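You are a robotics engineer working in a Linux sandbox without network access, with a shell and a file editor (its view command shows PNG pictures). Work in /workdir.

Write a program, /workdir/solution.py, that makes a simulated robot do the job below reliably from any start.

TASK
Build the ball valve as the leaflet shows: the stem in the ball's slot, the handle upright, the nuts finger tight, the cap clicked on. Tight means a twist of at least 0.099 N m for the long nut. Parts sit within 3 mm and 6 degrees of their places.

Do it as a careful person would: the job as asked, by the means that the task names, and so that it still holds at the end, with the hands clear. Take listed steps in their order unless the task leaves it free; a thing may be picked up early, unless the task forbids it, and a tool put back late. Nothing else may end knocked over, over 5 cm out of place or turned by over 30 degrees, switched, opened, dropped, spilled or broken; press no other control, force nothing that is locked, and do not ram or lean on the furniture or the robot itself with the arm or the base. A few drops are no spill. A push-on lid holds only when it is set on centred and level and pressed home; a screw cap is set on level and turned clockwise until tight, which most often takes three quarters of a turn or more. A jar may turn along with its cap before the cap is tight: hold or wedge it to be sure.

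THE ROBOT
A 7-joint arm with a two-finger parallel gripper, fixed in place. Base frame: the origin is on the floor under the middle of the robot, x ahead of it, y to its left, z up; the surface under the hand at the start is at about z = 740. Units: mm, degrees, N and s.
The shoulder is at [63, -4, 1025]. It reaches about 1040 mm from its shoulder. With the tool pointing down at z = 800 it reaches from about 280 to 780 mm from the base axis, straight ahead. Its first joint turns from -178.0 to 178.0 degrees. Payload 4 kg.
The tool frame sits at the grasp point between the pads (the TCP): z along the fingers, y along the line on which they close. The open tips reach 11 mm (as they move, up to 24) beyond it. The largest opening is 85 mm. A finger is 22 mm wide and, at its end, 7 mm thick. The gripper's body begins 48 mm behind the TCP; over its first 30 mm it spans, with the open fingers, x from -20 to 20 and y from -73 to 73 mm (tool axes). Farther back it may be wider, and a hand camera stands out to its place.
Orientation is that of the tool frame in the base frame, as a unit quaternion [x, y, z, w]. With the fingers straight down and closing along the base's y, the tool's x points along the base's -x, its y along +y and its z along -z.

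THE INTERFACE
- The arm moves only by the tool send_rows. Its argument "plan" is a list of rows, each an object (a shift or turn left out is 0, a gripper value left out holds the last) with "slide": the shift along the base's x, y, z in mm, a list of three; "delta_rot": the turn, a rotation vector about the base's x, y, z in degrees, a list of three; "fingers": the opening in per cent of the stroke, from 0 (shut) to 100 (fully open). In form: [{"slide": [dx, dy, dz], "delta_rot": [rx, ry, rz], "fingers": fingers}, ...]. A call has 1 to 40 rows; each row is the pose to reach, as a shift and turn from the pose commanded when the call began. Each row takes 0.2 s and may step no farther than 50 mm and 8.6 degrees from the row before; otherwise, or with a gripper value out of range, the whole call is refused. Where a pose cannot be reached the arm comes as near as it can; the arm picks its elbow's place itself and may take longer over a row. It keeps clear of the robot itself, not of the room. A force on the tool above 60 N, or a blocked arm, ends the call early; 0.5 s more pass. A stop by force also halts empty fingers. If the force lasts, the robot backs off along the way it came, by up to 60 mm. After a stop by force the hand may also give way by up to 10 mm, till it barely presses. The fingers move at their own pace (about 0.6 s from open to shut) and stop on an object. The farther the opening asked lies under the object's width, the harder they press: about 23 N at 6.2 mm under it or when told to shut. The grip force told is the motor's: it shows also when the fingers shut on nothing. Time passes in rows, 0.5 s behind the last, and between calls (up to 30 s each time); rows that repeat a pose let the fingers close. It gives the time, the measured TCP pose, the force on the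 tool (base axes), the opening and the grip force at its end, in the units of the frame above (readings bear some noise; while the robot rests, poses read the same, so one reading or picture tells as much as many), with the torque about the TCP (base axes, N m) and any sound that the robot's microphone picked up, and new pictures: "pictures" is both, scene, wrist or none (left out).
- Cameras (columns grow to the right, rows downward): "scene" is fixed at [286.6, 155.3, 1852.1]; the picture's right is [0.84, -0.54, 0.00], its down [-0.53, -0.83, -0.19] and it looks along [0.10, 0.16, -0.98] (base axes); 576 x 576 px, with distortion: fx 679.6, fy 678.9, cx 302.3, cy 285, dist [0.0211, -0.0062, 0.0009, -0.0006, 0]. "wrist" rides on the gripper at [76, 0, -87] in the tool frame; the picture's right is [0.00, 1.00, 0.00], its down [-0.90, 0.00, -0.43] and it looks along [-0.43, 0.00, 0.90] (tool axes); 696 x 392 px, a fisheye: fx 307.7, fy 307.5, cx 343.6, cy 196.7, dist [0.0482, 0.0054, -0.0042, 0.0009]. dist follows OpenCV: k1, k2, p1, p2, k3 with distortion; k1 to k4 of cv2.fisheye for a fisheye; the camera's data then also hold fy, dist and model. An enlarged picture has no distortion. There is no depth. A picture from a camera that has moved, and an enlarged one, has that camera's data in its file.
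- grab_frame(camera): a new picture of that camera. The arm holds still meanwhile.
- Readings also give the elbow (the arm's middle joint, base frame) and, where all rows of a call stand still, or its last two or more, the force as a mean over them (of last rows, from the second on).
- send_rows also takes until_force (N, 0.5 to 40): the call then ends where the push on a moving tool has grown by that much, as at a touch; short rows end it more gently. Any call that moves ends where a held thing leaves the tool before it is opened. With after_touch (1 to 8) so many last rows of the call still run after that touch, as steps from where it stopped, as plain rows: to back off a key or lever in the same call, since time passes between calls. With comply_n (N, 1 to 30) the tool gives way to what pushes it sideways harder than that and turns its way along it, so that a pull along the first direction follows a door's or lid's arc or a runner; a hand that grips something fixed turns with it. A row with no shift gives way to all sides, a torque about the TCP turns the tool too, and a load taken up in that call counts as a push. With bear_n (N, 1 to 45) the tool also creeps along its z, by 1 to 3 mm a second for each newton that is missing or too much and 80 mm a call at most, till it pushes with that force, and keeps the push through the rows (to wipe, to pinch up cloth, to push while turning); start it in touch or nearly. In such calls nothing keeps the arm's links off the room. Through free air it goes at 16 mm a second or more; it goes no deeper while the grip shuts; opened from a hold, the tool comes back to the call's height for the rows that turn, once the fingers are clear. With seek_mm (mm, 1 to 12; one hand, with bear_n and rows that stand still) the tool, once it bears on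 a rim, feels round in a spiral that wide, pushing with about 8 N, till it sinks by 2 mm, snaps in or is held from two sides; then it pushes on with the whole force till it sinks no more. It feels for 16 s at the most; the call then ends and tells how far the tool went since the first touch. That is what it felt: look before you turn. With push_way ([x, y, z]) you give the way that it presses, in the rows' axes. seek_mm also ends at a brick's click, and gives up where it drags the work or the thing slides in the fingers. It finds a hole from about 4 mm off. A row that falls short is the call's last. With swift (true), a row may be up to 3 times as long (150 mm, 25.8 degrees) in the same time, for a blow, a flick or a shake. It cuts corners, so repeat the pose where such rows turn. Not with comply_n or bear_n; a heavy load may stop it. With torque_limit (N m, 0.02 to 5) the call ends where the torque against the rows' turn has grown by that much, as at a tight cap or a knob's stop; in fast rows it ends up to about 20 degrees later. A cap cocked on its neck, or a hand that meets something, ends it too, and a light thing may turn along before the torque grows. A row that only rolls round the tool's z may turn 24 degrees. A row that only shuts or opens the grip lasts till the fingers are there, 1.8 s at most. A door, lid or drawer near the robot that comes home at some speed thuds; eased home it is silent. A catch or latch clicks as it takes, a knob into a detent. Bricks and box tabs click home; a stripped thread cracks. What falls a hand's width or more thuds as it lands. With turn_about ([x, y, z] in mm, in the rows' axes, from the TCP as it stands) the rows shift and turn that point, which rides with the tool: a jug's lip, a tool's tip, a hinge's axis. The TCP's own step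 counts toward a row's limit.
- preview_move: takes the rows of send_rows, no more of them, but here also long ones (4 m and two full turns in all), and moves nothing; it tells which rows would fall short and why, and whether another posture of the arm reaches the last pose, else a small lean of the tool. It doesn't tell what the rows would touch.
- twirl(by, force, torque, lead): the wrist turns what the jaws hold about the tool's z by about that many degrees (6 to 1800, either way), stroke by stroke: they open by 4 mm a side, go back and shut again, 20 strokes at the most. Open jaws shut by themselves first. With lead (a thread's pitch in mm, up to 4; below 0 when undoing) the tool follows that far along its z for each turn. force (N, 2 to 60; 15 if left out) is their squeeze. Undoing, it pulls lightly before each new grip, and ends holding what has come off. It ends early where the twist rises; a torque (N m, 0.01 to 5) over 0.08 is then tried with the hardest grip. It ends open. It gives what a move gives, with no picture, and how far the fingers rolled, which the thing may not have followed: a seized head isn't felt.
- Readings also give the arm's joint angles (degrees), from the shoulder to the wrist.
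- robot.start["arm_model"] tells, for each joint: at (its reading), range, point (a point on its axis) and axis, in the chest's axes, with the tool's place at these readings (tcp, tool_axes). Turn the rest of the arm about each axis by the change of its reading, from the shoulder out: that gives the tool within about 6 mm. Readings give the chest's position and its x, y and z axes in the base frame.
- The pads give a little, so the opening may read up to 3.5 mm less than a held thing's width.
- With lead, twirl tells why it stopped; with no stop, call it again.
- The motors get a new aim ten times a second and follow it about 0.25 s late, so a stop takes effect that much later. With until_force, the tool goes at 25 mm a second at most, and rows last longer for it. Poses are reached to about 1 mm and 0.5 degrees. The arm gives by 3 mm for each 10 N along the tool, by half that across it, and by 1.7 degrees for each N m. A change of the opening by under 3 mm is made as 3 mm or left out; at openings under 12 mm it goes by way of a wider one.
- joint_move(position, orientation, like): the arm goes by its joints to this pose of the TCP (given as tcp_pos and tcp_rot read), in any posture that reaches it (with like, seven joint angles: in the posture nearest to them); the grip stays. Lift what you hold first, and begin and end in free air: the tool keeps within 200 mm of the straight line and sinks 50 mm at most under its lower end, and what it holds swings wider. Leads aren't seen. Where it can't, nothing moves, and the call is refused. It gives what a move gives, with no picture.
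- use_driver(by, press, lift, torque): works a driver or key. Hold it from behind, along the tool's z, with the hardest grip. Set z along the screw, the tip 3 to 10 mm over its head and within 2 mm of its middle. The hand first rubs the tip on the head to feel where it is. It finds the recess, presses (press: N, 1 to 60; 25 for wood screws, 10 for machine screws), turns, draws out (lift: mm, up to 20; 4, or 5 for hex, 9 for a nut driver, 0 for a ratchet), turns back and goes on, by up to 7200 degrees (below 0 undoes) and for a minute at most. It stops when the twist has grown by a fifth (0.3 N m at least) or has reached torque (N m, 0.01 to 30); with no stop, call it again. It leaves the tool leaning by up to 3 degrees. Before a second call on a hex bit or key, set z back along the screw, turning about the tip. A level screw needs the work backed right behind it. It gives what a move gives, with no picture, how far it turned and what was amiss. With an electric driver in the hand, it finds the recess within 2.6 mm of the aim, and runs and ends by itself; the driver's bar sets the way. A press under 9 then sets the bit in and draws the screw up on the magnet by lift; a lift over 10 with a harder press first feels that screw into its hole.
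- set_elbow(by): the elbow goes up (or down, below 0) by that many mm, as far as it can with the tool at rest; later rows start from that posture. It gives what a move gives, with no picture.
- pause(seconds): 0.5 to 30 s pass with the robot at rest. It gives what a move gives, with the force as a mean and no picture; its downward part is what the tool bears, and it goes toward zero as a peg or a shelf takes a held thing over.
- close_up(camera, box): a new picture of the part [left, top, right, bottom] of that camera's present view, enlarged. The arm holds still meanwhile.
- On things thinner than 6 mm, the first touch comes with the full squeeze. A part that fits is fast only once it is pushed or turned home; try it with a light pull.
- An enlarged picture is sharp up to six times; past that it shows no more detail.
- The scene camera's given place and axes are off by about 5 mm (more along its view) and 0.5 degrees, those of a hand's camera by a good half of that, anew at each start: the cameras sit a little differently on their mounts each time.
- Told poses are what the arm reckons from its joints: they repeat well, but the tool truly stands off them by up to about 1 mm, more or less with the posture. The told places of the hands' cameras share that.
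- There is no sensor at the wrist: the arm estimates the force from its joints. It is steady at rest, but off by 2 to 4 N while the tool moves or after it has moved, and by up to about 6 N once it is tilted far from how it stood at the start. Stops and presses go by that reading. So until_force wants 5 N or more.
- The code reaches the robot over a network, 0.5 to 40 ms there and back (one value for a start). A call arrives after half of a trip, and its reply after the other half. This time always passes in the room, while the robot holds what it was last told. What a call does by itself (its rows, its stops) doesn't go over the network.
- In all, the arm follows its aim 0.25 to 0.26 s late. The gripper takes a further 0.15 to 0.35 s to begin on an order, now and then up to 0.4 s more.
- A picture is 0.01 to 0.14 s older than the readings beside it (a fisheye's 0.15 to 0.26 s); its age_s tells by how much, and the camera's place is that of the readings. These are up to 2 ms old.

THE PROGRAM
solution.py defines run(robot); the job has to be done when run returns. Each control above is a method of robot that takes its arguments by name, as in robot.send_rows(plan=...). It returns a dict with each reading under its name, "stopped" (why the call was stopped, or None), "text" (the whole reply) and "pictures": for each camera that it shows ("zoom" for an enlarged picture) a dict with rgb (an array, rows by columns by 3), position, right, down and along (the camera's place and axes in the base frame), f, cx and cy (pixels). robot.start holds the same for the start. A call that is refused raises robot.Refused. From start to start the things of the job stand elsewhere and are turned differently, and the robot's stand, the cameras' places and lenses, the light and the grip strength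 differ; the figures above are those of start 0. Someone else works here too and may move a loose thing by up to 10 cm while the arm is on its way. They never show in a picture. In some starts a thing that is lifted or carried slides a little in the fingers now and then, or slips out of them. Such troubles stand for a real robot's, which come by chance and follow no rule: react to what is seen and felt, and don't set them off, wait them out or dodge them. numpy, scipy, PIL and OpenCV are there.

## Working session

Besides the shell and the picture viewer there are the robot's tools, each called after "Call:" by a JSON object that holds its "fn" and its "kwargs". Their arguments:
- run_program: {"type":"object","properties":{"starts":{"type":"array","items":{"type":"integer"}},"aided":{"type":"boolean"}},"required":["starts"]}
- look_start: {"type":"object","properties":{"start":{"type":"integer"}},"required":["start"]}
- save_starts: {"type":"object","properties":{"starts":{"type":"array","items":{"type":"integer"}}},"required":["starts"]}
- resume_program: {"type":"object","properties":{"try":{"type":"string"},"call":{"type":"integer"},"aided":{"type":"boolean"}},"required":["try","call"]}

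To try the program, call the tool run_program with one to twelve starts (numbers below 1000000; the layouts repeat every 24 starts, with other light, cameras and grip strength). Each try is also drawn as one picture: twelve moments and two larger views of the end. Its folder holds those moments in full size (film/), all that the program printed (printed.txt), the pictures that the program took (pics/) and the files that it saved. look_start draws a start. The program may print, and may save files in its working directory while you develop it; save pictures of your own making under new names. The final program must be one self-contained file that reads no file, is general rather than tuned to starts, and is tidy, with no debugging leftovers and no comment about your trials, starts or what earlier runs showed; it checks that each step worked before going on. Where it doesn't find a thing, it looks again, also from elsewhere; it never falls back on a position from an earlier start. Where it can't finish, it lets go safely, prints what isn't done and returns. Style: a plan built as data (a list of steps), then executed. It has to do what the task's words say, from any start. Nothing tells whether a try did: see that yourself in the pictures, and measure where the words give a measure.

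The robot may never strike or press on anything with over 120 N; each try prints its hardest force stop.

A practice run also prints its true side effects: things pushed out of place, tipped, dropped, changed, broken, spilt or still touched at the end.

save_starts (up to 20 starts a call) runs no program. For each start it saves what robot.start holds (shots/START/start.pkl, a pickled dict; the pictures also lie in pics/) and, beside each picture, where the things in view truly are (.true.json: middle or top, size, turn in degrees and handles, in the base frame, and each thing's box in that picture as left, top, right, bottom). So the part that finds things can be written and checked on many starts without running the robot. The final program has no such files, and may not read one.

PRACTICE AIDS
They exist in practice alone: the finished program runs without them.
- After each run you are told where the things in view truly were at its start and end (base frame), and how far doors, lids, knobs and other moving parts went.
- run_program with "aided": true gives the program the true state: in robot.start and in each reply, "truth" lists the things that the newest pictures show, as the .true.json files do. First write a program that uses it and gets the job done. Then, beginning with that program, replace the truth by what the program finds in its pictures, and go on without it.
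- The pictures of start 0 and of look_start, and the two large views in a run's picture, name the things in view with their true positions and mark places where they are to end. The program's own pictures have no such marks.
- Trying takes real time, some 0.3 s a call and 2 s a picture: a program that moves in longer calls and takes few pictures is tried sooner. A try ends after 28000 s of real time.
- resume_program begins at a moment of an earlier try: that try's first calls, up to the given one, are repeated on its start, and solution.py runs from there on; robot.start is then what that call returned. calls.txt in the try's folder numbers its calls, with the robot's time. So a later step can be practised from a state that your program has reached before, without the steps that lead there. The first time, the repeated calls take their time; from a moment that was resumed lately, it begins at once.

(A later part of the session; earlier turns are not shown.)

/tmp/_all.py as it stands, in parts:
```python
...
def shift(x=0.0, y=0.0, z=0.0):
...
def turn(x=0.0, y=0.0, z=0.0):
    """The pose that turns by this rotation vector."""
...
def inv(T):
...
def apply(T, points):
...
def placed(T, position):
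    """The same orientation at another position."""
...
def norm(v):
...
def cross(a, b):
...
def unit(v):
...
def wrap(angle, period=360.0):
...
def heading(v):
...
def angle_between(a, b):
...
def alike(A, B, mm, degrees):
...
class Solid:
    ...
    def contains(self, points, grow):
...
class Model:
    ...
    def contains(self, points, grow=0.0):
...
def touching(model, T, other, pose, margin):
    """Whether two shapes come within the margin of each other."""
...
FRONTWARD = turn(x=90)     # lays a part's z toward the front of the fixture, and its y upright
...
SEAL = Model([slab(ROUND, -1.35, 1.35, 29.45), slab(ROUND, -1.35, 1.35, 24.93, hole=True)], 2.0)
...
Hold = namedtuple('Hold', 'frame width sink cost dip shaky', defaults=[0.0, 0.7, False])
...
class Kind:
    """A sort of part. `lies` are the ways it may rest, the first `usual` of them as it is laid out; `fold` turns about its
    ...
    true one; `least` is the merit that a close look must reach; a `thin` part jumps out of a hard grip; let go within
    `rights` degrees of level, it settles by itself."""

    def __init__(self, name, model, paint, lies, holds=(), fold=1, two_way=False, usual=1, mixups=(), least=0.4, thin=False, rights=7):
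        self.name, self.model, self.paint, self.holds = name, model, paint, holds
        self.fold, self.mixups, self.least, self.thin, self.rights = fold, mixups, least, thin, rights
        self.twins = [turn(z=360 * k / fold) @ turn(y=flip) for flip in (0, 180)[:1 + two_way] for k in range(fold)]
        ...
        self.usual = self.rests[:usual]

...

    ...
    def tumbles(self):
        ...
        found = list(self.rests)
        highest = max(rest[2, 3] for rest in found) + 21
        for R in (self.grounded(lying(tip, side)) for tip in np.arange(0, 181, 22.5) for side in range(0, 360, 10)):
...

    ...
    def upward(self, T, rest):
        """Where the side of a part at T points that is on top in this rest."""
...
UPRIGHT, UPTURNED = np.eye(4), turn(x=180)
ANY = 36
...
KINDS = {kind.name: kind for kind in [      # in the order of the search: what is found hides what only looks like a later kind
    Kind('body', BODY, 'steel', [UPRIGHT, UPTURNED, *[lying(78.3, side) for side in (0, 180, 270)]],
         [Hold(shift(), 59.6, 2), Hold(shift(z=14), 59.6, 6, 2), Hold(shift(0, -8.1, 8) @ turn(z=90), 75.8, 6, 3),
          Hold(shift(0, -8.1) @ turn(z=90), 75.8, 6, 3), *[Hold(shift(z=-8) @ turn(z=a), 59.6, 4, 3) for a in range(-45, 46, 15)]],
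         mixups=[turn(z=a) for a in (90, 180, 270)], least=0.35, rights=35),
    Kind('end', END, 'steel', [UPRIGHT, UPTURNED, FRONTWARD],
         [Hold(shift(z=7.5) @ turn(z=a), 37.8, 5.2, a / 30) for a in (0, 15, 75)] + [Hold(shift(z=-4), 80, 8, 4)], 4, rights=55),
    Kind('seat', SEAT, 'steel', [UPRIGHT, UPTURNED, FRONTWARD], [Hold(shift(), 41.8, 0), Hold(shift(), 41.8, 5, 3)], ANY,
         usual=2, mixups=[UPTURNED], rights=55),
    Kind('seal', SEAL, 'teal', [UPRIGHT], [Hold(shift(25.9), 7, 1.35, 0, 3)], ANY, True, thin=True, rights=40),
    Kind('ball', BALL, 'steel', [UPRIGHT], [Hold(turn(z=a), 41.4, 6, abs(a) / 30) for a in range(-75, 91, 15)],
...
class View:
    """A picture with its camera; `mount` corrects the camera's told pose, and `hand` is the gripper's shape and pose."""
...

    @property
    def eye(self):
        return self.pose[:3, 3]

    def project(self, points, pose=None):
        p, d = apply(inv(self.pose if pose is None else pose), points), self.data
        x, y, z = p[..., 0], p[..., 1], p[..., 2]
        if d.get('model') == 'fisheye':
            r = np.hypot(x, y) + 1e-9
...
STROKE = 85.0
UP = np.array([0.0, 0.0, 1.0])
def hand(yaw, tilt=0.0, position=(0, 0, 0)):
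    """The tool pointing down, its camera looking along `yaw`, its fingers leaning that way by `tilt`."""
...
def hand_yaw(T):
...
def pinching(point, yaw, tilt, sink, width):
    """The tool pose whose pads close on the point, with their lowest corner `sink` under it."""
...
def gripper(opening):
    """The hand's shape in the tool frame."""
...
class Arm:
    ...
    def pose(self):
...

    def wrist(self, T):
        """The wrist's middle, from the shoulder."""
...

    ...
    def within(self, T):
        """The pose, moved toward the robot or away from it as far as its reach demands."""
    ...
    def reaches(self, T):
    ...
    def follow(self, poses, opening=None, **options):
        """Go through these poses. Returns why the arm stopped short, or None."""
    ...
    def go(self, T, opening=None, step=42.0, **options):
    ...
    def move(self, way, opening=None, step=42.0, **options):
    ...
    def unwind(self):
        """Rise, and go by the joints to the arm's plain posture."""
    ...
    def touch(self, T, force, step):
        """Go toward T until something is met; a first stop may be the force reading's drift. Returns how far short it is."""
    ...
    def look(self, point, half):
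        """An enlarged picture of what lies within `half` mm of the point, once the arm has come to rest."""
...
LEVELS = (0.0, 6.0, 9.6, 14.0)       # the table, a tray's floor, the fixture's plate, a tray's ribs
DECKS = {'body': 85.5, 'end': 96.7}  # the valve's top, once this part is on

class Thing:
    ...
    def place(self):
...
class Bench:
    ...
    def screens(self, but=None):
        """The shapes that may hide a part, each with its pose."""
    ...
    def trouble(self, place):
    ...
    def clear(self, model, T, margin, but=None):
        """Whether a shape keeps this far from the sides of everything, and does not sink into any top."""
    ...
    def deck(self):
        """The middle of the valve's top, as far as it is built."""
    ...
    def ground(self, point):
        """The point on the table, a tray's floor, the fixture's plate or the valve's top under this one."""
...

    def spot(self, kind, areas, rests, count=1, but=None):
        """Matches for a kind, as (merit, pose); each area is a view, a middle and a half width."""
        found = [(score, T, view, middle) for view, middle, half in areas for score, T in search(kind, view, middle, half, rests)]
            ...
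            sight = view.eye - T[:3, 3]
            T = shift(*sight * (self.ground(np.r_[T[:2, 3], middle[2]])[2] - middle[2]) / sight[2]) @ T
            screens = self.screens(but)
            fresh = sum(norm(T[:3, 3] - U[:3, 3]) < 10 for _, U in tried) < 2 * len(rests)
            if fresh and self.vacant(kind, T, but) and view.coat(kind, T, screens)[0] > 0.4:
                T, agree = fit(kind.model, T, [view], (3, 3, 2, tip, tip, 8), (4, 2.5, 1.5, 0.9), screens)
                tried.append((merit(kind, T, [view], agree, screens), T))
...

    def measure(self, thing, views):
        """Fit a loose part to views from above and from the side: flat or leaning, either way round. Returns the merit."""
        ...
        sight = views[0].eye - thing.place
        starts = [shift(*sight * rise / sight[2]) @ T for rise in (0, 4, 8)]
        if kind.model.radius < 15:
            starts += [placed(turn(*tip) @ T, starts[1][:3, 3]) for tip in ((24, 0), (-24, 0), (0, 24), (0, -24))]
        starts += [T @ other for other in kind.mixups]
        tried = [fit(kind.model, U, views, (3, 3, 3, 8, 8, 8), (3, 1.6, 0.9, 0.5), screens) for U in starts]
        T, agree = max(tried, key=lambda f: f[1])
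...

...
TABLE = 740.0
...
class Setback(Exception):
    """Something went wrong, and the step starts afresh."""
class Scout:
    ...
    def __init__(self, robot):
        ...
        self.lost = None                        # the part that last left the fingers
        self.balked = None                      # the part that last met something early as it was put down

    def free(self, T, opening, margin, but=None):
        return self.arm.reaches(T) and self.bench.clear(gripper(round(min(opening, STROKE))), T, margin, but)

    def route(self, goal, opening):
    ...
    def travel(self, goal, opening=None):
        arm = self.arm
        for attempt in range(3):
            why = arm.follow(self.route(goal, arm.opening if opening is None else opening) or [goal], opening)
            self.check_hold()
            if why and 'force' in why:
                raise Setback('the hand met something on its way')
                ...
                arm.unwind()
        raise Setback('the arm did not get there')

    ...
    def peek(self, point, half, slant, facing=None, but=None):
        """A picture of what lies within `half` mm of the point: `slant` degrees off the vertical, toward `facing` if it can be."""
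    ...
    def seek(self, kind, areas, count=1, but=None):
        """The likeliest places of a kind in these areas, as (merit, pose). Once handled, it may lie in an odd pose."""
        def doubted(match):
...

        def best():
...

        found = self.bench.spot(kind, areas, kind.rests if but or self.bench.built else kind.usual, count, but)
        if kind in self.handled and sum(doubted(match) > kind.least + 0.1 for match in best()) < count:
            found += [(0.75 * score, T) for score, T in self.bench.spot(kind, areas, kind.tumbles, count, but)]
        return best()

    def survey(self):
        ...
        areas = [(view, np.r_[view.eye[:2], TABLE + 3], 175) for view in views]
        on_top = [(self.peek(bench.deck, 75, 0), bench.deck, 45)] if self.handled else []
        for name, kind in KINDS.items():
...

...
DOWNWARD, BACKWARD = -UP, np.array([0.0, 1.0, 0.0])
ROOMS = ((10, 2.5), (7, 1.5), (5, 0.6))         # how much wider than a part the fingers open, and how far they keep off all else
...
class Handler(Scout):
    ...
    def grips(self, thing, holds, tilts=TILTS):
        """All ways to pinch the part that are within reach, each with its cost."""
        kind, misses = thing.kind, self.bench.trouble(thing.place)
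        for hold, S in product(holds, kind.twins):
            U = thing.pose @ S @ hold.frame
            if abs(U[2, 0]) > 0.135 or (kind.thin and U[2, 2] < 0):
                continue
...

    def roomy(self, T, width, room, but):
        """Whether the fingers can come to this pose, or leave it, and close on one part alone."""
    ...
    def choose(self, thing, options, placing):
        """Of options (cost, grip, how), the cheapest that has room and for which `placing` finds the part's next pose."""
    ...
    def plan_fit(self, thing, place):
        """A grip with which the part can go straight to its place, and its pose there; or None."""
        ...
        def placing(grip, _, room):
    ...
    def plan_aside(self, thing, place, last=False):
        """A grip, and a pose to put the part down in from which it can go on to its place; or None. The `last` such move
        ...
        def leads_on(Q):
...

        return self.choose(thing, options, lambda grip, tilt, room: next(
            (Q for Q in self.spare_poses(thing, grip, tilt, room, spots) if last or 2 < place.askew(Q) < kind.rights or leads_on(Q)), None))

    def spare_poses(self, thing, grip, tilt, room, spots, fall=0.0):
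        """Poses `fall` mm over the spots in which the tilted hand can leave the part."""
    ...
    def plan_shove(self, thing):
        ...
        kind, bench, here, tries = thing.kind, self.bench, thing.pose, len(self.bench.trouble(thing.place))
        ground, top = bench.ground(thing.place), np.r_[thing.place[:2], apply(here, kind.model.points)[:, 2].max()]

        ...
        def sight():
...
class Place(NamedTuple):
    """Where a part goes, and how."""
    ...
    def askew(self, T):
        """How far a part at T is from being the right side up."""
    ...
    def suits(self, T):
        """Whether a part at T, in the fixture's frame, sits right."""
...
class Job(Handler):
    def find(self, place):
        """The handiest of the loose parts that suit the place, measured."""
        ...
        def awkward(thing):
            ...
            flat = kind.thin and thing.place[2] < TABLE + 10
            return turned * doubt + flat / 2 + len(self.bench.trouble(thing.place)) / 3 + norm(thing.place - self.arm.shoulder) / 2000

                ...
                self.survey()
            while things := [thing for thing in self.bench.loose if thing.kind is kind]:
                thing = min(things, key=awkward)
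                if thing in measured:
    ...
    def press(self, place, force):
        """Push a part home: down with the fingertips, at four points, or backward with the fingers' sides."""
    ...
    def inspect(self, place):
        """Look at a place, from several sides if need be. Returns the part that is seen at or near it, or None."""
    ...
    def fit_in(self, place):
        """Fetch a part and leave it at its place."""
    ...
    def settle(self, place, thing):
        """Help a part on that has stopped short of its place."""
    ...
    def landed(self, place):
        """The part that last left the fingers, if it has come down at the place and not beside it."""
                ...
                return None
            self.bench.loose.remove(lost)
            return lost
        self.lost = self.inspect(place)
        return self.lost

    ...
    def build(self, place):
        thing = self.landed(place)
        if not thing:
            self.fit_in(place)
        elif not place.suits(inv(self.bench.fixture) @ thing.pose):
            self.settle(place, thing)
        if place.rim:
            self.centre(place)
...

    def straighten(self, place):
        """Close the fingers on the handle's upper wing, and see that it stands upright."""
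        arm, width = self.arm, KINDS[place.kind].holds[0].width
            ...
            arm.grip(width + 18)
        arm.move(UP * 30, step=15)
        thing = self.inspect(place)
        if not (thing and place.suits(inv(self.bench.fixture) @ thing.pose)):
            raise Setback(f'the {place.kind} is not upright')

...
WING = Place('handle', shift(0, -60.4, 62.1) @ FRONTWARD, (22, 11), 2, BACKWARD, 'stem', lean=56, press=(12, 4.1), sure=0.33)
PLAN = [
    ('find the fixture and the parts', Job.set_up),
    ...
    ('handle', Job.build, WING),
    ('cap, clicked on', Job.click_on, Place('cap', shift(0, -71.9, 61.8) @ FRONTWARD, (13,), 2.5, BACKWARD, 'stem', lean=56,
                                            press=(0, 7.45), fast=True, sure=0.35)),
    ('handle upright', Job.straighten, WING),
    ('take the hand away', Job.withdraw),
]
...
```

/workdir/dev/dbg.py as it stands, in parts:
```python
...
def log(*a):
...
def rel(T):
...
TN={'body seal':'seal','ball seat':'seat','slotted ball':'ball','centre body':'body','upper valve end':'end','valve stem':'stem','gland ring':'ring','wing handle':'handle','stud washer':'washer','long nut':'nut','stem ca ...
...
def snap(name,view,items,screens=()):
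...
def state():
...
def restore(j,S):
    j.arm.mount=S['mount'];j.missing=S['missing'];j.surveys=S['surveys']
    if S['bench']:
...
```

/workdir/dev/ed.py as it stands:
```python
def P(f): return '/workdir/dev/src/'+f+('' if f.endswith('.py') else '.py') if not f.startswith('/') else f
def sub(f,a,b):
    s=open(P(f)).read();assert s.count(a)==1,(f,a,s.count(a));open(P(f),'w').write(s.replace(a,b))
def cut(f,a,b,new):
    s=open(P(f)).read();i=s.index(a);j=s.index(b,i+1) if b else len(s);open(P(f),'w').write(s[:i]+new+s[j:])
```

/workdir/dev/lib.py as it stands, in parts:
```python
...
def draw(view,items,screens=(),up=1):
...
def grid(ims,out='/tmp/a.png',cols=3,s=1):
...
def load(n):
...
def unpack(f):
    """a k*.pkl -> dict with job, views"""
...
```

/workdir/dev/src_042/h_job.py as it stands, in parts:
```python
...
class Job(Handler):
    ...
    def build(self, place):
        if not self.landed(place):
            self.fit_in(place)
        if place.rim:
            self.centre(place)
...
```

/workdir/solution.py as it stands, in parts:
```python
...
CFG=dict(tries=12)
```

```bash
cd /workdir/dev; cp -r src src_043; cat > /tmp/e.py <<'EOF'
from ed import *
# kinds
sub('b_models','''    `rights` degrees of level, it settles by itself."""

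    def __init__(self, name, model, paint, lies, holds=(), fold=1, two_way=False, usual=1, mixups=(), least=0.4, thin=False, rights=7):
        self.name, self.model, self.paint, self.holds = name, model, paint, holds
''','''    `rights` degrees of level, it settles by itself; one that `snags` may stay hanging on the studs when it falls."""

    def __init__(self, name, model, paint, lies, holds=(), fold=1, two_way=False, usual=1, mixups=(), least=0.4, thin=False,
                 rights=7, snags=False):
        self.name, self.model, self.paint, self.holds, self.snags = name, model, paint, holds, snags
''')
sub('b_models',"highest = max(rest[2, 3] for rest in found) + 21","highest = max(rest[2, 3] for rest in found) + (30 if self.thin else 21)")
sub('b_models',"least=0.35, rights=35),","least=0.35, rights=35, snags=True),")
sub('b_models',"[Hold(shift(z=-4), 80, 8, 4)], 4, rights=55),","[Hold(shift(z=-4), 80, 8, 4)], 4,\n         rights=55, snags=True),")
sub('b_models',"mixups=[UPTURNED], rights=55),","mixups=[UPTURNED], rights=55, snags=True),")
sub('b_models',"[Hold(shift(25.9), 7, 1.35, 0, 3)], ANY, True, thin=True, rights=40),","[Hold(shift(25.9), 7, 1.35, 0, 3), Hold(shift(25.9), 7, 7, 1)], ANY, True,\n         thin=True, rights=50, snags=True),")
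# world
sub('e_world',"DECKS = {","LEDGES = (20, 38, 58, 82, 108)       # about where the lowest point of a part may be that has caught on the valve\nDECKS = {")
sub('e_world','''    def spot(self, kind, areas, rests, count=1, but=None):
        """Matches for a kind, as (merit, pose); each area is a view, a middle and a half width."""''','''    def spot(self, kind, areas, rests, count=1, but=None, aloft=False):
        """Matches for a kind, as (merit, pose); each area is a view, a middle and a half width. Unless `aloft`, it lies on the ground."""''')
sub('e_world','''            T = shift(*sight * (self.ground(np.r_[T[:2, 3], middle[2]])[2] - middle[2]) / sight[2]) @ T
''','''            if not aloft:
                T = shift(*sight * (self.ground(np.r_[T[:2, 3], middle[2]])[2] - middle[2]) / sight[2]) @ T
''')
sub('e_world',"(3, 3, 2, tip, tip, 8)","(3, 3, 8 if aloft else 2, tip, tip, 8)")
sub('e_world','''        starts += [T @ other for other in kind.mixups]
''','''        starts += [T @ other for other in kind.mixups] + [placed(turn(*unit(sight) * 180) @ T, thing.place)] * kind.snags * kind.thin
''')
# scout
sub('f_job','''        found = self.bench.spot(kind, areas, kind.rests if but or self.bench.built else kind.usual, count, but)
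        if kind in self.handled and sum(doubted(match) > kind.least + 0.1 for match in best()) < count:
            found += [(0.75 * score, T) for score, T in self.bench.spot(kind, areas, kind.tumbles, count, but)]
        return best()
''','''        bench = self.bench
        ledges = [(view, np.r_[(middle if half < 55 else bench.deck)[:2], TABLE + z], min(half, 55)) for view, middle, half in areas
                  for z in LEDGES if kind.snags and half < 150 and norm((middle - bench.deck)[:2]) < half + 55]
        found = bench.spot(kind, areas, kind.rests if but or bench.built else kind.usual, count, but)
        for places, aloft in ((areas, False), (ledges, True)) if kind in self.handled else ():
            if sum(doubted(match) > kind.least + 0.1 for match in best()) < count:
                found += [(0.75 * score, T) for score, T in bench.spot(kind, places, kind.tumbles, count, but, aloft)]
        return best()
''')
sub('f_job',"on_top = [(self.peek(bench.deck, 75, 0), bench.deck, 45)]","on_top = [(self.peek(bench.deck, 90, 0), bench.deck, 54)]")
sub('f_job','''        self.balked = None ''','''        self.barred = []                        # poses that the arm did not get to
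        self.balked = None ''')
sub('f_job','''        return self.arm.reaches(T) and self.bench.clear(gripper(round(min(opening, STROKE))), T, margin, but)
''','''        return (self.arm.reaches(T) and not any(alike(T, U, 40, 12) for U in self.barred)
                and self.bench.clear(gripper(round(min(opening, STROKE))), T, margin, but))
''')
sub('f_job','''        arm = self.arm
        for attempt in range(3):
''','''        arm = self.arm
        if arm.twisted and not self.held:
            arm.unwind()
        for attempt in range(3):
''')
sub('f_job','''        raise Setback('the arm did not get there')''','''        self.barred.append(goal)
        raise Setback('the arm did not get there')''')
sub('d_arm','''    def wrist(self, T):''','''    @property
    def twisted(self):
        """Whether the shoulder has come to face away from the hand."""
        return abs(wrap(self.state['joint angles'][0] - heading(self.wrist(self.pose)))) > 135

    def wrist(self, T):''')
# handler
sub('g_build','''        kind, misses = thing.kind, self.bench.trouble(thing.place)
''','''        kind, misses = thing.kind, self.bench.trouble(thing.place)
''')
sub('g_build',"if abs(U[2, 0]) > 0.135 or (kind.thin and U[2, 2] < 0):","if abs(U[2, 0]) > 0.135 or U[2, 3] > thing.top or (kind.thin and U[2, 2] < 0):")
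sub('g_build',"np.r_[thing.place[:2], apply(here, kind.model.points)[:, 2].max()]","np.r_[thing.place[:2], thing.top]")
sub('e_world','''    @property
    def shape(self):
        return self.kind.model, self.pose
''','''    @property
    def top(self):
        return self.place[2] + (self.kind.model.points @ self.pose[2, :3]).max()

    @property
    def shape(self):
        return self.kind.model, self.pose
''')
sub('g_build','''        return self.choose(thing, options, lambda grip, tilt, room: next(
            (Q for Q in self.spare_poses(thing, grip, tilt, room, spots) if last or 2 < place.askew(Q) < kind.rights or leads_on(Q)), None))
''','''        def placing(grip, tilt, room):
            falls = (0, 5, 10) if kind.model is SEAL else (0,)
            return next((Q for fall in falls for Q in self.spare_poses(thing, grip, tilt, room, spots, fall)
                         if last or fall or 2 < place.askew(Q) < kind.rights or leads_on(Q)), None)

        return self.choose(thing, options, placing)
''')
# job
sub('h_job','''            return turned * doubt + flat / 2 + len(''','''            in_the_way = kind.snags and norm((thing.place - self.bench.deck)[:2]) < 70
            return turned * doubt + flat / 2 - 4 * in_the_way + len(''')
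sub('h_job','''            while things := [thing for thing in self.bench.loose if thing.kind is kind]:
''','''            while len(things := [thing for thing in self.bench.loose if thing.kind is kind]) >= (fresh or self.missing[kind.name]):
''')
sub('h_job','''            self.bench.loose.remove(lost)
            return lost
''','''            self.bench.loose.remove(lost)
            if not place.suits(inv(self.bench.fixture) @ lost.pose):
                self.settle(place, lost)
''')
sub('h_job','''        thing = self.landed(place)
        if not thing:
            self.fit_in(place)
        elif not place.suits(inv(self.bench.fixture) @ thing.pose):
            self.settle(place, thing)
''','''        if not self.landed(place):
            self.fit_in(place)
''')
sub('h_job','''        arm = self.arm
        if 'snap' not in arm.heard:
            if thing := self.landed(place):
''','''        arm = self.arm
        thing = 'snap' not in arm.heard and self.landed(place)
        if 'snap' not in arm.heard:
            if thing:
''')
sub('h_job','''    def straighten(self, place):
        """Close the fingers on the handle's upper wing, and see that it stands upright."""''','''    def straighten(self, place, cap):
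        """Close the fingers on the handle's upper wing, push the stem home by its cap, and see that the handle stands upright."""''')
sub('h_job','''        arm.move(UP * 30, step=15)
        thing = self.inspect(place)
''','''        arm.move(UP * 30, step=15)
        self.press(cap, 22)
        thing = self.inspect(place)
''')
sub('h_job','''PLAN = [''','''TIP = Place('cap', shift(0, -71.9, 61.8) @ FRONTWARD, (13,), 2.5, BACKWARD, 'stem', lean=56, press=(0, 7.45), fast=True, sure=0.35)
PLAN = [''')
cut('h_job',"    ('cap, clicked on'","    ('take the hand away'","""    ('cap, clicked on', Job.click_on, TIP),
    ('handle upright', Job.straighten, WING, TIP),
""")
sub('/workdir/dev/dbg.py',"    j.arm.mount=S['mount'];","    j.handled={KINDS[k] for k,_ in (S['bench'][3] if S['bench'] else [])};j.arm.mount=S['mount'];")
EOF
PYTHONPATH=.:$PYTHONPATH python3 /tmp/e.py; cat lib.py; ls ../runs/043_start104/pics | sed -n '95,135p' | tr '\n' ' '
```

```text
import glob,pickle,os
_src=''.join(open(f).read() for f in sorted(glob.glob('/workdir/dev/src/*.py')))
exec(compile(_src,'/tmp/_all.py','exec'));open('/tmp/_all.py','w').write(_src)
np.set_printoptions(precision=2,suppress=True,linewidth=200)
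from PIL import Image
def draw(view,items,screens=(),up=1):
    im=np.clip(view.rgb,0,255).astype(np.uint8).copy()
    if up!=1: im=cv2.resize(im,None,fx=up,fy=up,interpolation=cv2.INTER_CUBIC)
    for m,T in items:
        P,uv,n,w=view.trace(m,T,screens)
        for (u,v),ww in zip((uv+.5)*up-.5,w): cv2.circle(im,(int(u*16),int(v*16)),14,(255,0,0) if ww>.55 else (255,0,255),-1,cv2.LINE_AA,4)
    return im
def grid(ims,out='/tmp/a.png',cols=3,s=1):
    ims=[cv2.resize(i,None,fx=s,fy=s,interpolation=cv2.INTER_AREA) if s!=1 else i for i in ims]
    h=max(i.shape[0] for i in ims);w=max(i.shape[1] for i in ims);rows=(len(ims)+cols-1)//cols
    m=np.zeros((h*rows,w*cols,3),np.uint8)
    for k,i in enumerate(ims): m[k//cols*h:k//cols*h+i.shape[0],k%cols*w:k%cols*w+i.shape[1]]=i
    Image.fromarray(m).save(out)
def T6(x): return shift(*x[:3])@turn(*x[3:])
def load(n):
    D=pickle.load(open(f'/workdir/dev/data/g{n}.pkl','rb'));U=[]
    for t in D['truth']:
        if not any(u['name']==t['name'] and norm(np.subtract(u['centre'],t['centre']))<4 for u in U): U.append(t)
    D['truth']=U;return D
class _R: pass
def unpack(f):
    """a k*.pkl -> dict with job, views"""
    d=pickle.load(open(f,'rb'));S=d['state'];r=_R();r.start=pickle.load(open(os.path.dirname(f)+'/start.pkl','rb'));j=Job(r);j.arm.mount=S['mount']
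    F,L,lo,bu=S['bench'];b=j.bench=Bench(F);b.leaflet=L;b.loose=[Thing(KINDS[k],T) for k,T in lo];b.built=[Thing(KINDS[k],T) for k,T in bu]
    if S['held']: j.held=Thing(KINDS[S['held'][0]],S['held'][1])
    d['views']=[View(dict(p,rgb=cv2.imdecode(p['rgb'],1)),S['mount'],[(gripper(int(np.clip(round(o),0,85))),T)]) for p,T,o in d['views']];d['job']=j
    return d
249_zoom.json 249_zoom.png 261_zoom.json 261_zoom.png 266_zoom.json 266_zoom.png 273_zoom.json 273_zoom.png 277_zoom.json 277_zoom.png 280_zoom.json 280_zoom.png 283_zoom.json 283_zoom.png 294_zoom.json 294_zoom.png 302_zoom.json 302_zoom.png 307_zoom.json 307_zoom.png 310_zoom.json 310_zoom.png 313_zoom.json 313_zoom.png 323_zoom.json 323_zoom.png 328_zoom.json 328_zoom.png 335_zoom.json 335_zoom.png 338_zoom.json 338_zoom.png 341_zoom.json 341_zoom.png 344_zoom.json 344_zoom.png 357_zoom.json 357_zoom.png 360_zoom.json 360_zoom.png 363_zoom.json 
```

```bash
cd /workdir/dev; diff -q src src_043; grep -n "snags\|barred\|twisted\|LEDGES" src/*.py | cut -c1-150; cat ../runs/043_start104/pics/313_zoom.json | head -c 900
```

```text
Files src/b_models.py and src_043/b_models.py differ
Files src/d_arm.py and src_043/d_arm.py differ
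Files src/e_world.py and src_043/e_world.py differ
Files src/f_job.py and src_043/f_job.py differ
Files src/g_build.py and src_043/g_build.py differ
Files src/h_job.py and src_043/h_job.py differ
src/b_models.py:76:    `rights` degrees of level, it settles by itself; one that `snags` may stay hanging on the studs when it falls."""
src/b_models.py:79:                 rights=7, snags=False):
src/b_models.py:80:        self.name, self.model, self.paint, self.holds, self.snags = name, model, paint, holds, snags
src/b_models.py:121:         mixups=[turn(z=a) for a in (90, 180, 270)], least=0.35, rights=35, snags=True),
src/b_models.py:124:         rights=55, snags=True),
src/b_models.py:126:         usual=2, mixups=[UPTURNED], rights=55, snags=True),
src/b_models.py:128:         thin=True, rights=50, snags=True),
src/d_arm.py:92:    def twisted(self):
src/e_world.py:7:LEDGES = (20, 38, 58, 82, 108)       # about where the lowest point of a part may be that has caught on the valve
src/e_world.py:95:        starts += [T @ other for other in kind.mixups] + [placed(turn(*unit(sight) * 180) @ T, thing.place)] * kind.snags * kind.thi
src/f_job.py:27:        self.barred = []                        # poses that the arm did not get to
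src/f_job.py:31:        return (self.arm.reaches(T) and not any(alike(T, U, 40, 12) for U in self.barred)
src/f_job.py:68:        if arm.twisted and not self.held:
src/f_job.py:80:        self.barred.append(goal)
src/f_job.py:163:                  for z in LEDGES if kind.snags and half < 150 and norm((middle - bench.deck)[:2]) < half + 55]
src/h_job.py:45:            in_the_way = kind.snags and norm((thing.place - self.bench.deck)[:2]) < 70
{"position": [197.3, 624.3, 900.1], "right": [-0.3355, -0.9421, -0.0016], "down": [-0.8499, 0.3019, 0.4321], "along": [-0.4065, 0.1463, -0.9018], "f": 1653.7, "cx": 319.4, "cy": 351.6, "age_s": 0.254}
```

```bash
cd /workdir/dev; cat > t29.py <<'EOF'
from lib import *
import json,time,sys
def pic(run,n,mount):
    d=json.load(open(f'{run}/pics/{n}_zoom.json'));d['rgb']=np.array(Image.open(f'{run}/pics/{n}_zoom.png').convert('RGB'));return View(d,mount)
run='../runs/043_start104';d=unpack(glob.glob(run+'/k054_inspect.pkl')[0]);j=d['job'];b=j.bench;F=inv(b.fixture);kind=KINDS['seal'];j.handled={kind}
print(len(kind.tumbles),len(KINDS['washer'].tumbles))
b.loose=[t for t in b.loose if t.kind is not kind];th=Thing(kind,placed(b.fixture,b.deck+UP*1.35));b.loose.append(th);ims=[]
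for n,half in ((323,21),(328,136)):
    v=pic(run,n,j.arm.mount);t=time.time();r=j.seek(kind,[(v,b.ground(th.place),half)],but=th);print(n,[(round(m,2),(F@T)[:3,3],angle_between(kind.upward(T,UPRIGHT),UP)) for m,T in r],time.time()-t)
    ims.append(draw(v,[(SEAL,T) for m,T in r],b.screens(th)))
th.pose=r[0][1];vs=[pic(run,323,j.arm.mount),d['views'][0]];print(b.measure(th,vs),(F@th.pose)[:3,3],angle_between(kind.upward(th.pose,UPRIGHT),UP));ims.append(draw(vs[1],[th.shape],b.screens(th)))
grid(ims,s=0.6)
j.arm.aim=j.arm.within(b.fixture@hand(90,0,(0,-120,330)));place=PLAN[7][2];base=th.pose
for a in (0,90,180,270):
    th.pose=b.fixture@turn(z=a)@F@base;t=time.time();r=j.plan_fit(th,place) or j.plan_aside(th,place)
    tl=lambda T:f'{np.degrees(np.arctan2(-T[2,0],-T[2,2])):.0f}'
    print(a,r and (r[0].hold.sink,r[0].opening,tl(r[0].pose),hand_yaw(F@r[0].pose),(F@r[0].pose)[:3,3],tl(r[1]@inv(r[0].carry)),(F@r[1])[:3,3],place.askew(r[1])),time.time()-t)
EOF
timeout 500 python3 t29.py
```

```text
5 5
323 [(np.float64(0.01), array([-14.75,  -6.41, 112.02]), np.float64(4.581385216255886))] 3.686765670776367
328 [(np.float64(0.01), array([ -9.74, -27.16,  96.86]), np.float64(82.7954944395578))] 5.77981162071228
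0.005789507335966547 [ -8.95 -26.27 108.78] 84.14148721826126
0 (1.35, 12, '0', np.float64(-248.93028093152466), array([ 15.24, -16.95, 132.44]), '-55', array([ -99.98, -124.99,   15.54]), np.float64(29.141741603052157)) 0.1608271598815918
90 (1.35, 12, '0', np.float64(-158.9287694266921), array([ 16.99,  15.22, 132.44]), '-55', array([ -99.98, -124.99,   15.51]), np.float64(29.069722730861187)) 0.13439631462097168
180 (1.35, 12, '0', np.float64(-68.93045644414283), array([-15.18,  16.97, 132.44]), '-55', array([-149.98,  -49.99,   15.54]), np.float64(29.149664077925873)) 0.08620667457580566
270 (1.35, 12, '0', np.float64(21.068021024379632), array([-16.93, -15.2 , 132.44]), '-55', array([-149.98,  -49.99,   15.57]), np.float64(29.221670812732313)) 0.12562823295593262
```

View /tmp/a.png

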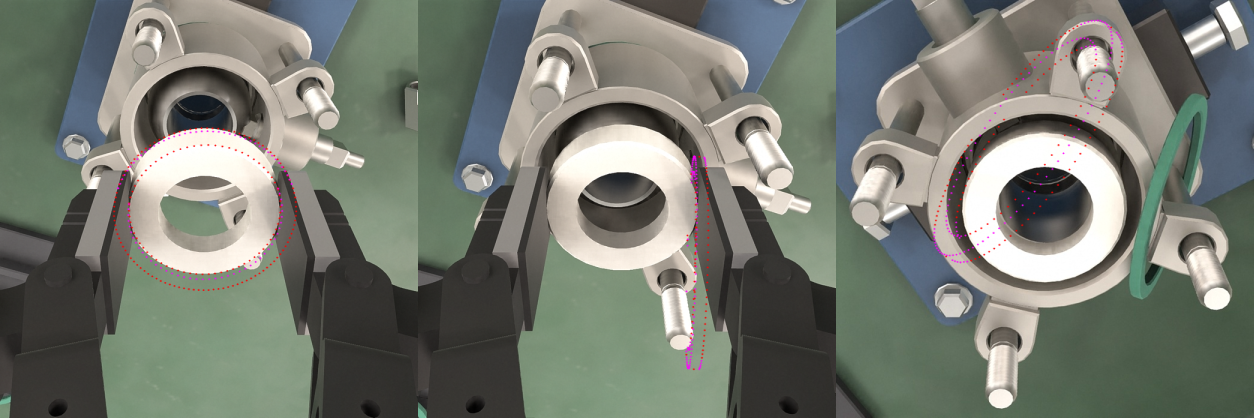

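```bash
cd /workdir/dev; python3 - <<'EOF'
import cv2,glob,numpy as np
for run,ss in (('043_start104',('052','053')),('043_start99',('075',))):
    P={f:cv2.resize(cv2.imread(f),(32,32),interpolation=cv2.INTER_AREA).astype(float) for f in glob.glob(f'../runs/{run}/pics/*_zoom.png')}
    for s in ss:
        a=cv2.resize(cv2.imread(f'../runs/{run}/s{s}.jpg'),(32,32),interpolation=cv2.INTER_AREA);print(run,s,min(P,key=lambda f:np.abs(P[f]-a).mean()))
EOF
```

```text
043_start104 052 ../runs/043_start104/pics/357_zoom.png
043_start104 053 ../runs/043_start104/pics/360_zoom.png
043_start99 075 ../runs/043_start99/pics/515_zoom.png
```

```bash
cd /workdir/dev; sed -i 's/(323,21),(328,136)/(357,21),(360,136)/; s/pic(run,323/pic(run,357/' t29.py; timeout 500 python3 t29.py | sed 's/np.float64//g; s/array//g'
```

```text
5 5
357 [((0.17), ([-15.55,  17.21,  92.76]), (84.64991974540007))] 3.7111237049102783
360 [((0.54), ([-27.81,  23.04,  62.73]), (66.82353987876846))] 4.9856321811676025
0.6987192287390687 [-27.29  22.2   68.14] 67.32610017166012
0 None 0.14797163009643555
90 None 0.18236947059631348
180 None 0.14767718315124512
270 None 0.15552163124084473
```

View /tmp/a.png

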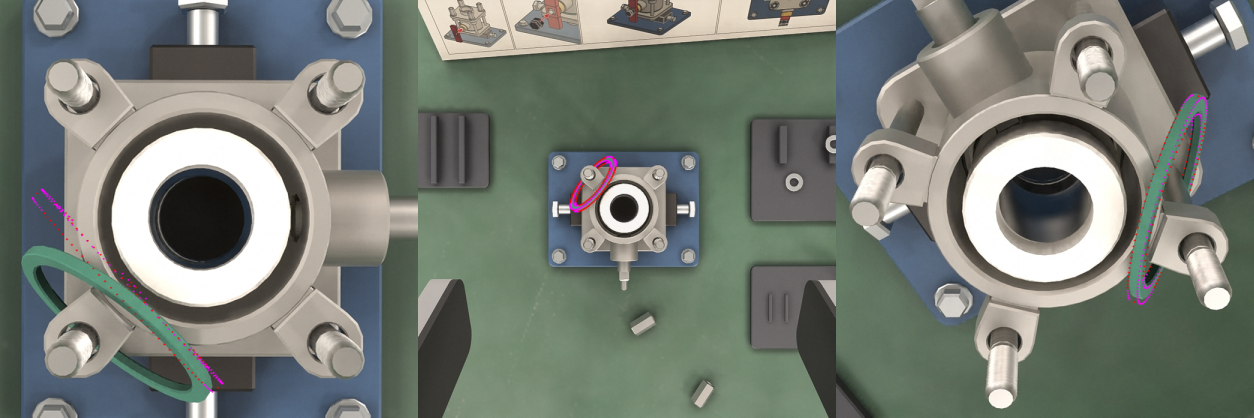

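```bash
cd /workdir/dev; cat >> t29.py <<'EOF'
th.pose=base;pickle.dump(base,open('/tmp/hang.pkl','wb'));seen=set()
for cost,g in j.grips(th,kind.holds):
    k=(g.hold.sink,tl(g.pose),round(hand_yaw(F@g.pose)),tuple((F@g.pose)[:3,3].round()))
    if k in seen or abs(float(k[1]))<25: continue
    seen.add(k);row=[]
    for gap,m in ROOMS:
        G=gripper(round(7+gap));own=int(SEAL.contains(apply(inv(g.carry),G.points),0.5).sum())
        hit=[i for i,(o,P) in enumerate(b.screens(th)) if touching(G,shift(z=m+.5)@g.pose,o,P,m)]
        row.append((own,hit,j.roomy(g.pose,7,(gap,m),th)))
    print(k[:3],np.array(k[3]),round(cost,1),row)
print([t.kind.name for t in b.built])
EOF
timeout 500 python3 t29.py | sed 's/np.float64//g; s/array//g' | tail -n +9 | head -50 | cut -c1-170
```

```text
(1.35, '30', -218) [-6. 39. 93.] 19.6 [(0, [0, 6], False), (0, [0, 6], False), (1, [0, 6], False)]
(1.35, '-30', -38) [-6. 39. 93.] 19.0 [(0, [0, 6], False), (0, [0, 6], False), (1, [0, 6], False)]
(1.35, '30', -38) [-48.   6.  94.] 15.9 [(2, [0, 6, 8], False), (2, [0, 6], False), (1, [0, 6], False)]
(1.35, '-30', -218) [-48.   6.  94.] 16.8 [(2, [0, 6, 8], False), (2, [0, 6], False), (1, [0, 6], False)]
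(7, '30', -218) [-4. 37. 88.] 7.3 [(0, [0, 6, 8], False), (0, [0, 6, 8], False), (0, [0, 6, 8], False)]
(7, '-30', -38) [-4. 37. 88.] 6.7 [(0, [0, 6, 8], False), (0, [0, 6, 8], False), (0, [0, 6, 8], False)]
(7, '30', -38) [-50.   7.  88.] 3.4 [(0, [0, 6, 8], False), (1, [0, 6], False), (1, [0, 6], False)]
(7, '-30', -218) [-50.   7.  88.] 4.3 [(0, [0, 6, 8], False), (1, [0, 6], False), (1, [0, 6], False)]
['seal', 'seat', 'ball', 'body', 'stem', 'seat']
```

```bash
cd /workdir/dev; cat mkx.sh; cat e21.py | head -30; grep -n "== 7 upper" ../runs/043_start99/log.txt | head -1; python3 -c "
import pickle;print(pickle.load(open('../runs/043_start99/step07.pkl','rb'))['n'])"
```

```text
#!/bin/bash
# mkx.sh eNN.py "dict(...)" -> solution.py running EXP(job)
cd /workdir/dev; cat src/*.py dbg.py $1 > ../solution.py; echo "CFG=dict(${2:-dict()},exp=1)" >> ../solution.py; python3 -m py_compile ../solution.py


def EXP(job):
    arm=job.arm;F=job.bench.fixture;X,Y=F[:3,0],F[:3,1];b=job.bench;R=F[:3,:3]
    P={p[2].kind:p[2] for p in PLAN if len(p)>2}
    def say(n): log(n,'cap',rel(arm.pose@job.held.pose)[:3],'lag',dif(arm.pose,arm.aim),'F',(arm.force@R).round(1),'M',np.array(arm.state['torque'])@R,arm.opening,arm.heard)
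    def truth(n):
        v=arm.look(apply(F,[0,-62,66]),30);out={}
        for k in (0,1):
            for t in job.robot.truth or []:
                if TN.get(t['name']) in('stem','ring','handle','cap'): out[TN[t['name']]]=round(float(apply(inv(F),t['centre'])[1]),1)
            if not k: job.robot.grab_frame(camera='scene')
        log('  TRUE',n,out,snap(n,v,[]))
    if CFG['step']==25:
        job.build(P['ring']);job.build(P['handle'])
    p=P['cap']._replace(goal=shift(0,-71.9,61.9)@FRONTWARD,short=2.5,past=2.5,stops=(13,))
    goal=job.fetch(p);arm.heard='';job.insert(p,goal);say('in');arm.push(Y,14);say('pushed');truth('in')
    snapped=False
    for axis,th,S in CFG['cycles']:
        log('CYCLE',axis,th,S)
        arm.push(Y,9);home=arm.aim;say('home');pin=apply(home@job.held.pose,[0,0,-4])
        def about(a,out=0): return shift(*pin-Y*(out+8.5*abs(np.sin(np.radians(a)))))@turn(*{'z':UP,'x':X}[axis]*a)@shift(*-pin)@home
        for a in np.linspace(0,th,5)[1:]: arm.follow([about(a)]*2);say(f'turn {a}')
        arm.follow([about(th,1.5),about(th,3),about(th,3)]);say('pulled');truth('pulled')
        B=shift(*-Y*3.5)@home;arm.follow([about(th*.66,3),about(th*.33,3.3),B,B]);say('back');truth('back')
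        arm.bear(X,10)
        if (arm.pose-B)[:3,3]@X>6: log('SLIPPED');break
        arm.bear(X,S)
        for i in range(12):
            arm.follow([shift(*Y*1.3)@arm.aim]*2)
161:[462 780s] == 7 upper seal rss363 cpu126
462
```

```bash
cd /workdir/dev; cat > e22.py <<'EOF'


def EXP(job):
    arm=job.arm;b=job.bench;F=b.fixture;place=PLAN[7][2];kind=KINDS['seal']
    b.loose=[t for t in b.loose if t.kind is not kind]+[Thing(kind,placed(F,b.deck+UP*1.35))]
    th=job.find(place);ax=kind.upward(th.pose,UPRIGHT);h=unit(cross(ax,UP))
    def see(n):
        v=arm.look(apply(arm.pose,[0,0,15]),55);t=[t for t in job.robot.truth if TN.get(t['name'])=='seal']
        log(n,'op',arm.opening,'g',arm.state['grip_force'],'tcp',rel(arm.pose)[:3],[(apply(inv(F),x['centre']).round(1),x['tilt']) for x in t],snap(n,v,[]))
    T=min((pinching(th.place,heading(h)+s,0,8,59) for s in (90,-90)),key=arm.effort)
    log('roomy',[job.roomy(T,59,r,th) for r in ROOMS])
    job.travel(shift(z=60)@T,69);arm.touch(T,8,5);see('at')
    for sq in CFG['squeeze']:
        arm.follow([arm.aim]*3,59-sq);see(f'sq{sq}')
    for z in (8,20,40,60,80):
        arm.go(shift(z=z)@T,step=8);see(f'up{z}')
    for tilt in (20,-20):
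        arm.go(arm.aim@turn(y=tilt));see(f'tilt{tilt}')
    arm.move(F[:3,1]*-120,step=20);see('moved')
    for o in (40,34,28):
        arm.follow([arm.aim]*3,o);see(f'open{o}')
EOF
./mkx.sh e22.py "{'from':43,'step':7,'squeeze':(3,6,9)}"
```

```text
(no output)
```

Call:
{"fn": "resume_program", "kwargs": {"try": "043_start99", "call": 462, "aided": true}}

```text
start 99: the program crashed; ended at 905 s after 53 calls; force stops 0; side effects: none; picture: runs/044_start99/film.png
truly, at the start (base frame, mm): body seal middle [318.0, 700.0, 755.0], turned -42.0 degrees; body seal middle [261.0, 763.0, 755.0], turned -42.0 degrees; ball seat middle [505.0, 587.0, 746.0], turned -146.0 degrees; ball seat middle [201.0, 627.0, 745.0], turned -33.0 degrees; slotted ball middle [143.0, 583.0, 756.0], turned -128.0 degrees; centre body middle [237.0, 458.0, 763.0], turned -81.0 degrees; upper valve end middle [88.0, 704.0, 755.0], turned -15.0 degrees; stud washer middle [559.0, 474.0, 755.0], turned -45.0 degrees; stud washer middle [600.0, 370.0, 747.0], turned -46.0 degrees; stud washer middle [612.0, 411.0, 747.0], turned -34.0 degrees; stud washer middle [651.0, 378.0, 747.0], turned -39.0 degrees; valve stem middle [436.0, 356.0, 752.0], turned -45.0 degrees; gland ring middle [477.0, 323.0, 757.0], turned -45.0 degrees; wing handle middle [513.0, 286.0, 781.0], turned -45.0 degrees; long nut middle [538.0, 356.0, 746.0], turned -174.0 degrees; long nut middle [642.0, 206.0, 746.0], turned 133.0 degrees
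truly, at the end (base frame, mm): body seal middle [435.0, 536.0, 808.0], turned -74.0 degrees; body seal middle [400.0, 541.0, 779.0], turned 2.0 degrees; ball seat middle [400.0, 541.0, 786.0], turned -110.0 degrees; ball seat middle [400.0, 542.0, 820.0], turned -50.0 degrees; slotted ball middle [400.0, 542.0, 803.0], turned -45.0 degrees; centre body middle [396.0, 538.0, 804.0], turned -45.0 degrees; upper valve end middle [88.0, 704.0, 755.0], turned -15.0 degrees; stud washer middle [559.0, 474.0, 755.0], turned -45.0 degrees; stud washer middle [600.0, 370.0, 747.0], turned -46.0 degrees; stud washer middle [612.0, 411.0, 747.0], turned -34.0 degrees; stud washer middle [651.0, 378.0, 747.0], turned -39.0 degrees; valve stem middle [367.0, 509.0, 802.0], turned -45.0 degrees; gland ring middle [477.0, 323.0, 757.0], turned -45.0 degrees; wing handle middle [513.0, 286.0, 781.0], turned -45.0 degrees; long nut middle [538.0, 356.0, 746.0], turned -174.0 degrees; long nut middle [642.0, 206.0, 746.0], turned 133.0 degrees
Traceback (most recent call last):
  File "solution.py", line 2014, in run
    if 'exp' in cfg: return EXP(job)
                            ~~~^^^^^
  File "solution.py", line 2028, in EXP
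    th=job.find(place);ax=kind.upward(th.pose,UPRIGHT);h=unit(cross(ax,UP))
  File "solution.py", line 1549, in find
    raise Setback(f'no {kind.name} was found')
<run_path>.Setback: no seal was found
```

```bash
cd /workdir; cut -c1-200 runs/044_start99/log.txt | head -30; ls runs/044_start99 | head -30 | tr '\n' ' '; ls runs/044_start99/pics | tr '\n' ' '
```

```text
[465 784s]  spot seal [0.14] 4cpu s000
[468 792s]  spot seal [0.43] 5cpu s001
[471 800s]  spot seal [0.57] 4cpu s002
[474 810s]  measure seal 0.26 [ 32.6  19.9  83.4  47.1 -81.   48.6] fits [0.37, 0.37, 0.36, 0.35] true-est [ -4.84   1.62 -15.78] tilt 90 yaw -29 0cpu s003
[499 841s]  spot end [0.59] 6cpu 
[499 841s]  spot seal [0.29] 27cpu 
[499 841s]  spot handle [0.36] 5cpu 
[499 841s]  spot ring [0.57] 9cpu 
[499 841s]  spot washer [0.89, 0.89, 0.88, 0.87] 2cpu 
[499 841s]  spot nut [0.72, 0.7, 0.69, 0.61] 12cpu 
[499 841s]  spot cap [0.36] 19cpu 
[499 841s] survey 80cpu end[-336, -105] seal[24, 23] handle[256, -101] ring[211, -100] washer[160, 67] washer[293, 62] washer[242, 58] washer[262, 20] nut[-28, 115] nut[118, -10] nut[408, -66] nut[228
[502 873s]  spot seal [0.6] 4cpu s004
[505 881s]  measure seal 0.36 [ 30.1  21.2  75.3  46.6 -82.4  49.3] fits [0.46, 0.4, 0.4, 0.46] true-est [-2.33  0.35 -7.71] tilt 90 yaw -29 0cpu s005
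[508 885s]  spot seal [0.51] 5cpu s006
[511 893s]  spot seal [0.59] 4cpu s007
[515 905s]  measure seal 0.3 [ 31.4  20.3  81.9 -89.7 -52.6 -89.6] fits [0.4, 0.34, 0.33, 0.41] true-est [ -3.65   1.2  -14.27] tilt 90 yaw -29 0cpu s008
calls.txt film film.png k003_measure.pkl k005_measure.pkl k008_measure.pkl log.txt pics printed.txt s000.jpg s001.jpg s002.jpg s003.jpg s004.jpg s005.jpg s006.jpg s007.jpg s008.jpg solution.py start.pkl 509_zoom.json 509_zoom.png 512_zoom.json 512_zoom.png 515_zoom.json 515_zoom.png 519_zoom.json 519_zoom.png 522_zoom.json 522_zoom.png 526_zoom.json 526_zoom.png 529_zoom.json 529_zoom.png 532_zoom.json 532_zoom.png 535_zoom.json 535_zoom.png 538_zoom.json 538_zoom.png 541_zoom.json 541_zoom.png 544_zoom.json 544_zoom.png 547_zoom.json 547_zoom.png 551_zoom.json 551_zoom.png 554_zoom.json 554_zoom.png 557_zoom.json 557_zoom.png 560_zoom.json 560_zoom.png 564_zoom.json 564_zoom.png 
```

```bash
cd /workdir; python3 mont.py /tmp/a.png 3 0.55 runs/044_start99/s00[234578].jpg
```

```text
(no output)
```

View /tmp/a.png

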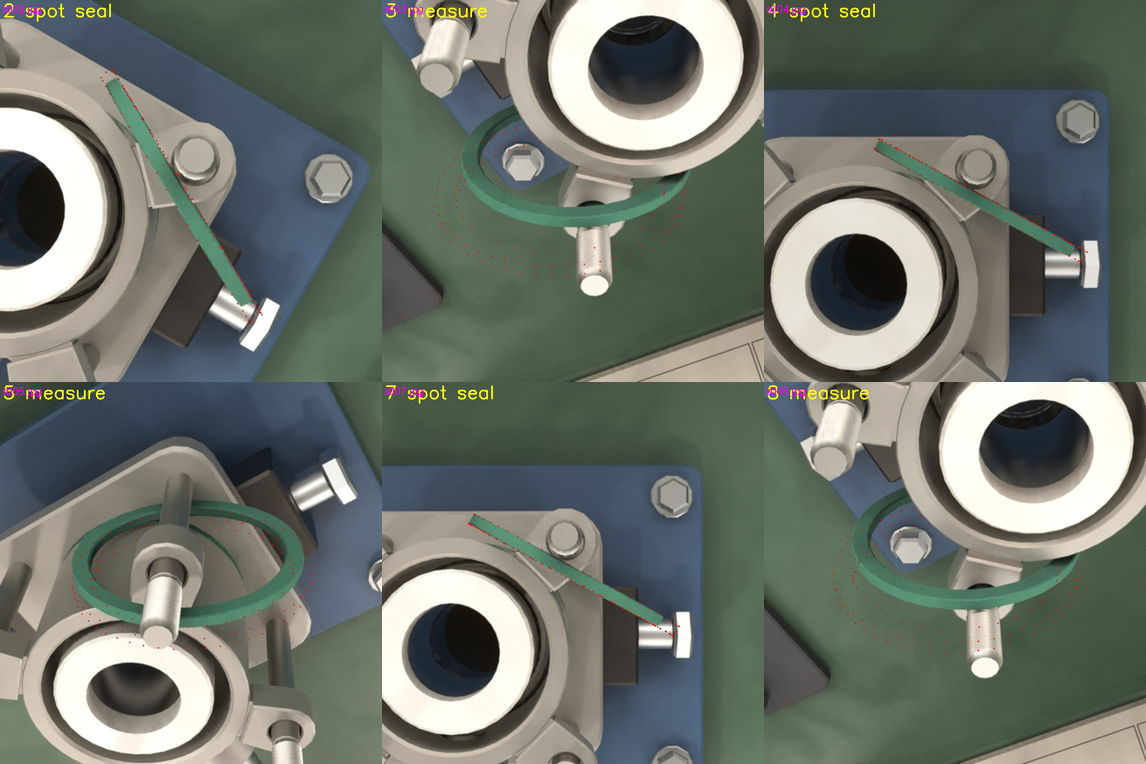

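```bash
cd /workdir/dev; cat > /tmp/e.py <<'EOF'
from ed import *
sub('h_job',"in_the_way = kind.snags and norm((thing.place - self.bench.deck)[:2]) < 70","in_the_way = kind.snags and (norm((thing.place - self.bench.deck)[:2]) < 70 or 15 < place.askew(thing.pose) < 165)")
sub('e_world',"for rise in (0, 4, 8)]","for rise in (0, 4, 8) + (-6, -12, -18, 14) * (kind.snags and thing.top > self.deck[2])]")
sub('/workdir/dev/e22.py',"kind=KINDS['seal']\n","kind=KINDS['seal'];arm.state=job.robot.pause(seconds=0.5);arm.aim=arm.pose\n")
EOF
PYTHONPATH=.:$PYTHONPATH python3 /tmp/e.py; python3 - <<'EOF'
from lib import *
for n in ('003','005','008'):
    d=unpack(f'../runs/044_start99/k{n}_measure.pkl');b=d['job'].bench;th=[t for t in b.loose if t.kind.name=='seal'][0];th.pose=d['pre']
    print(round(b.measure(th,d['views']),2),(inv(b.fixture)@th.pose)[:3,3])
EOF
./mkx.sh e22.py "{'from':43,'step':7,'squeeze':(3,6,9)}"
```

```text
Traceback (most recent call last):
  File "<stdin>", line 4, in <module>
  File "/tmp/_all.py", line 965, in measure
    starts = [shift(*sight * rise / sight[2]) @ T for rise in (0, 4, 8) + (-6, -12, -18, 14) * (kind.snags and thing.top > self.deck[2])]
                                                                          ~~~~~~~~~~~~~~~~~~~^~~~~~~~~~~~~~~~~~~~~~~~~~~~~~~~~~~~~~~~~~~
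TypeError: can't multiply sequence by non-int of type 'numpy.bool'
```

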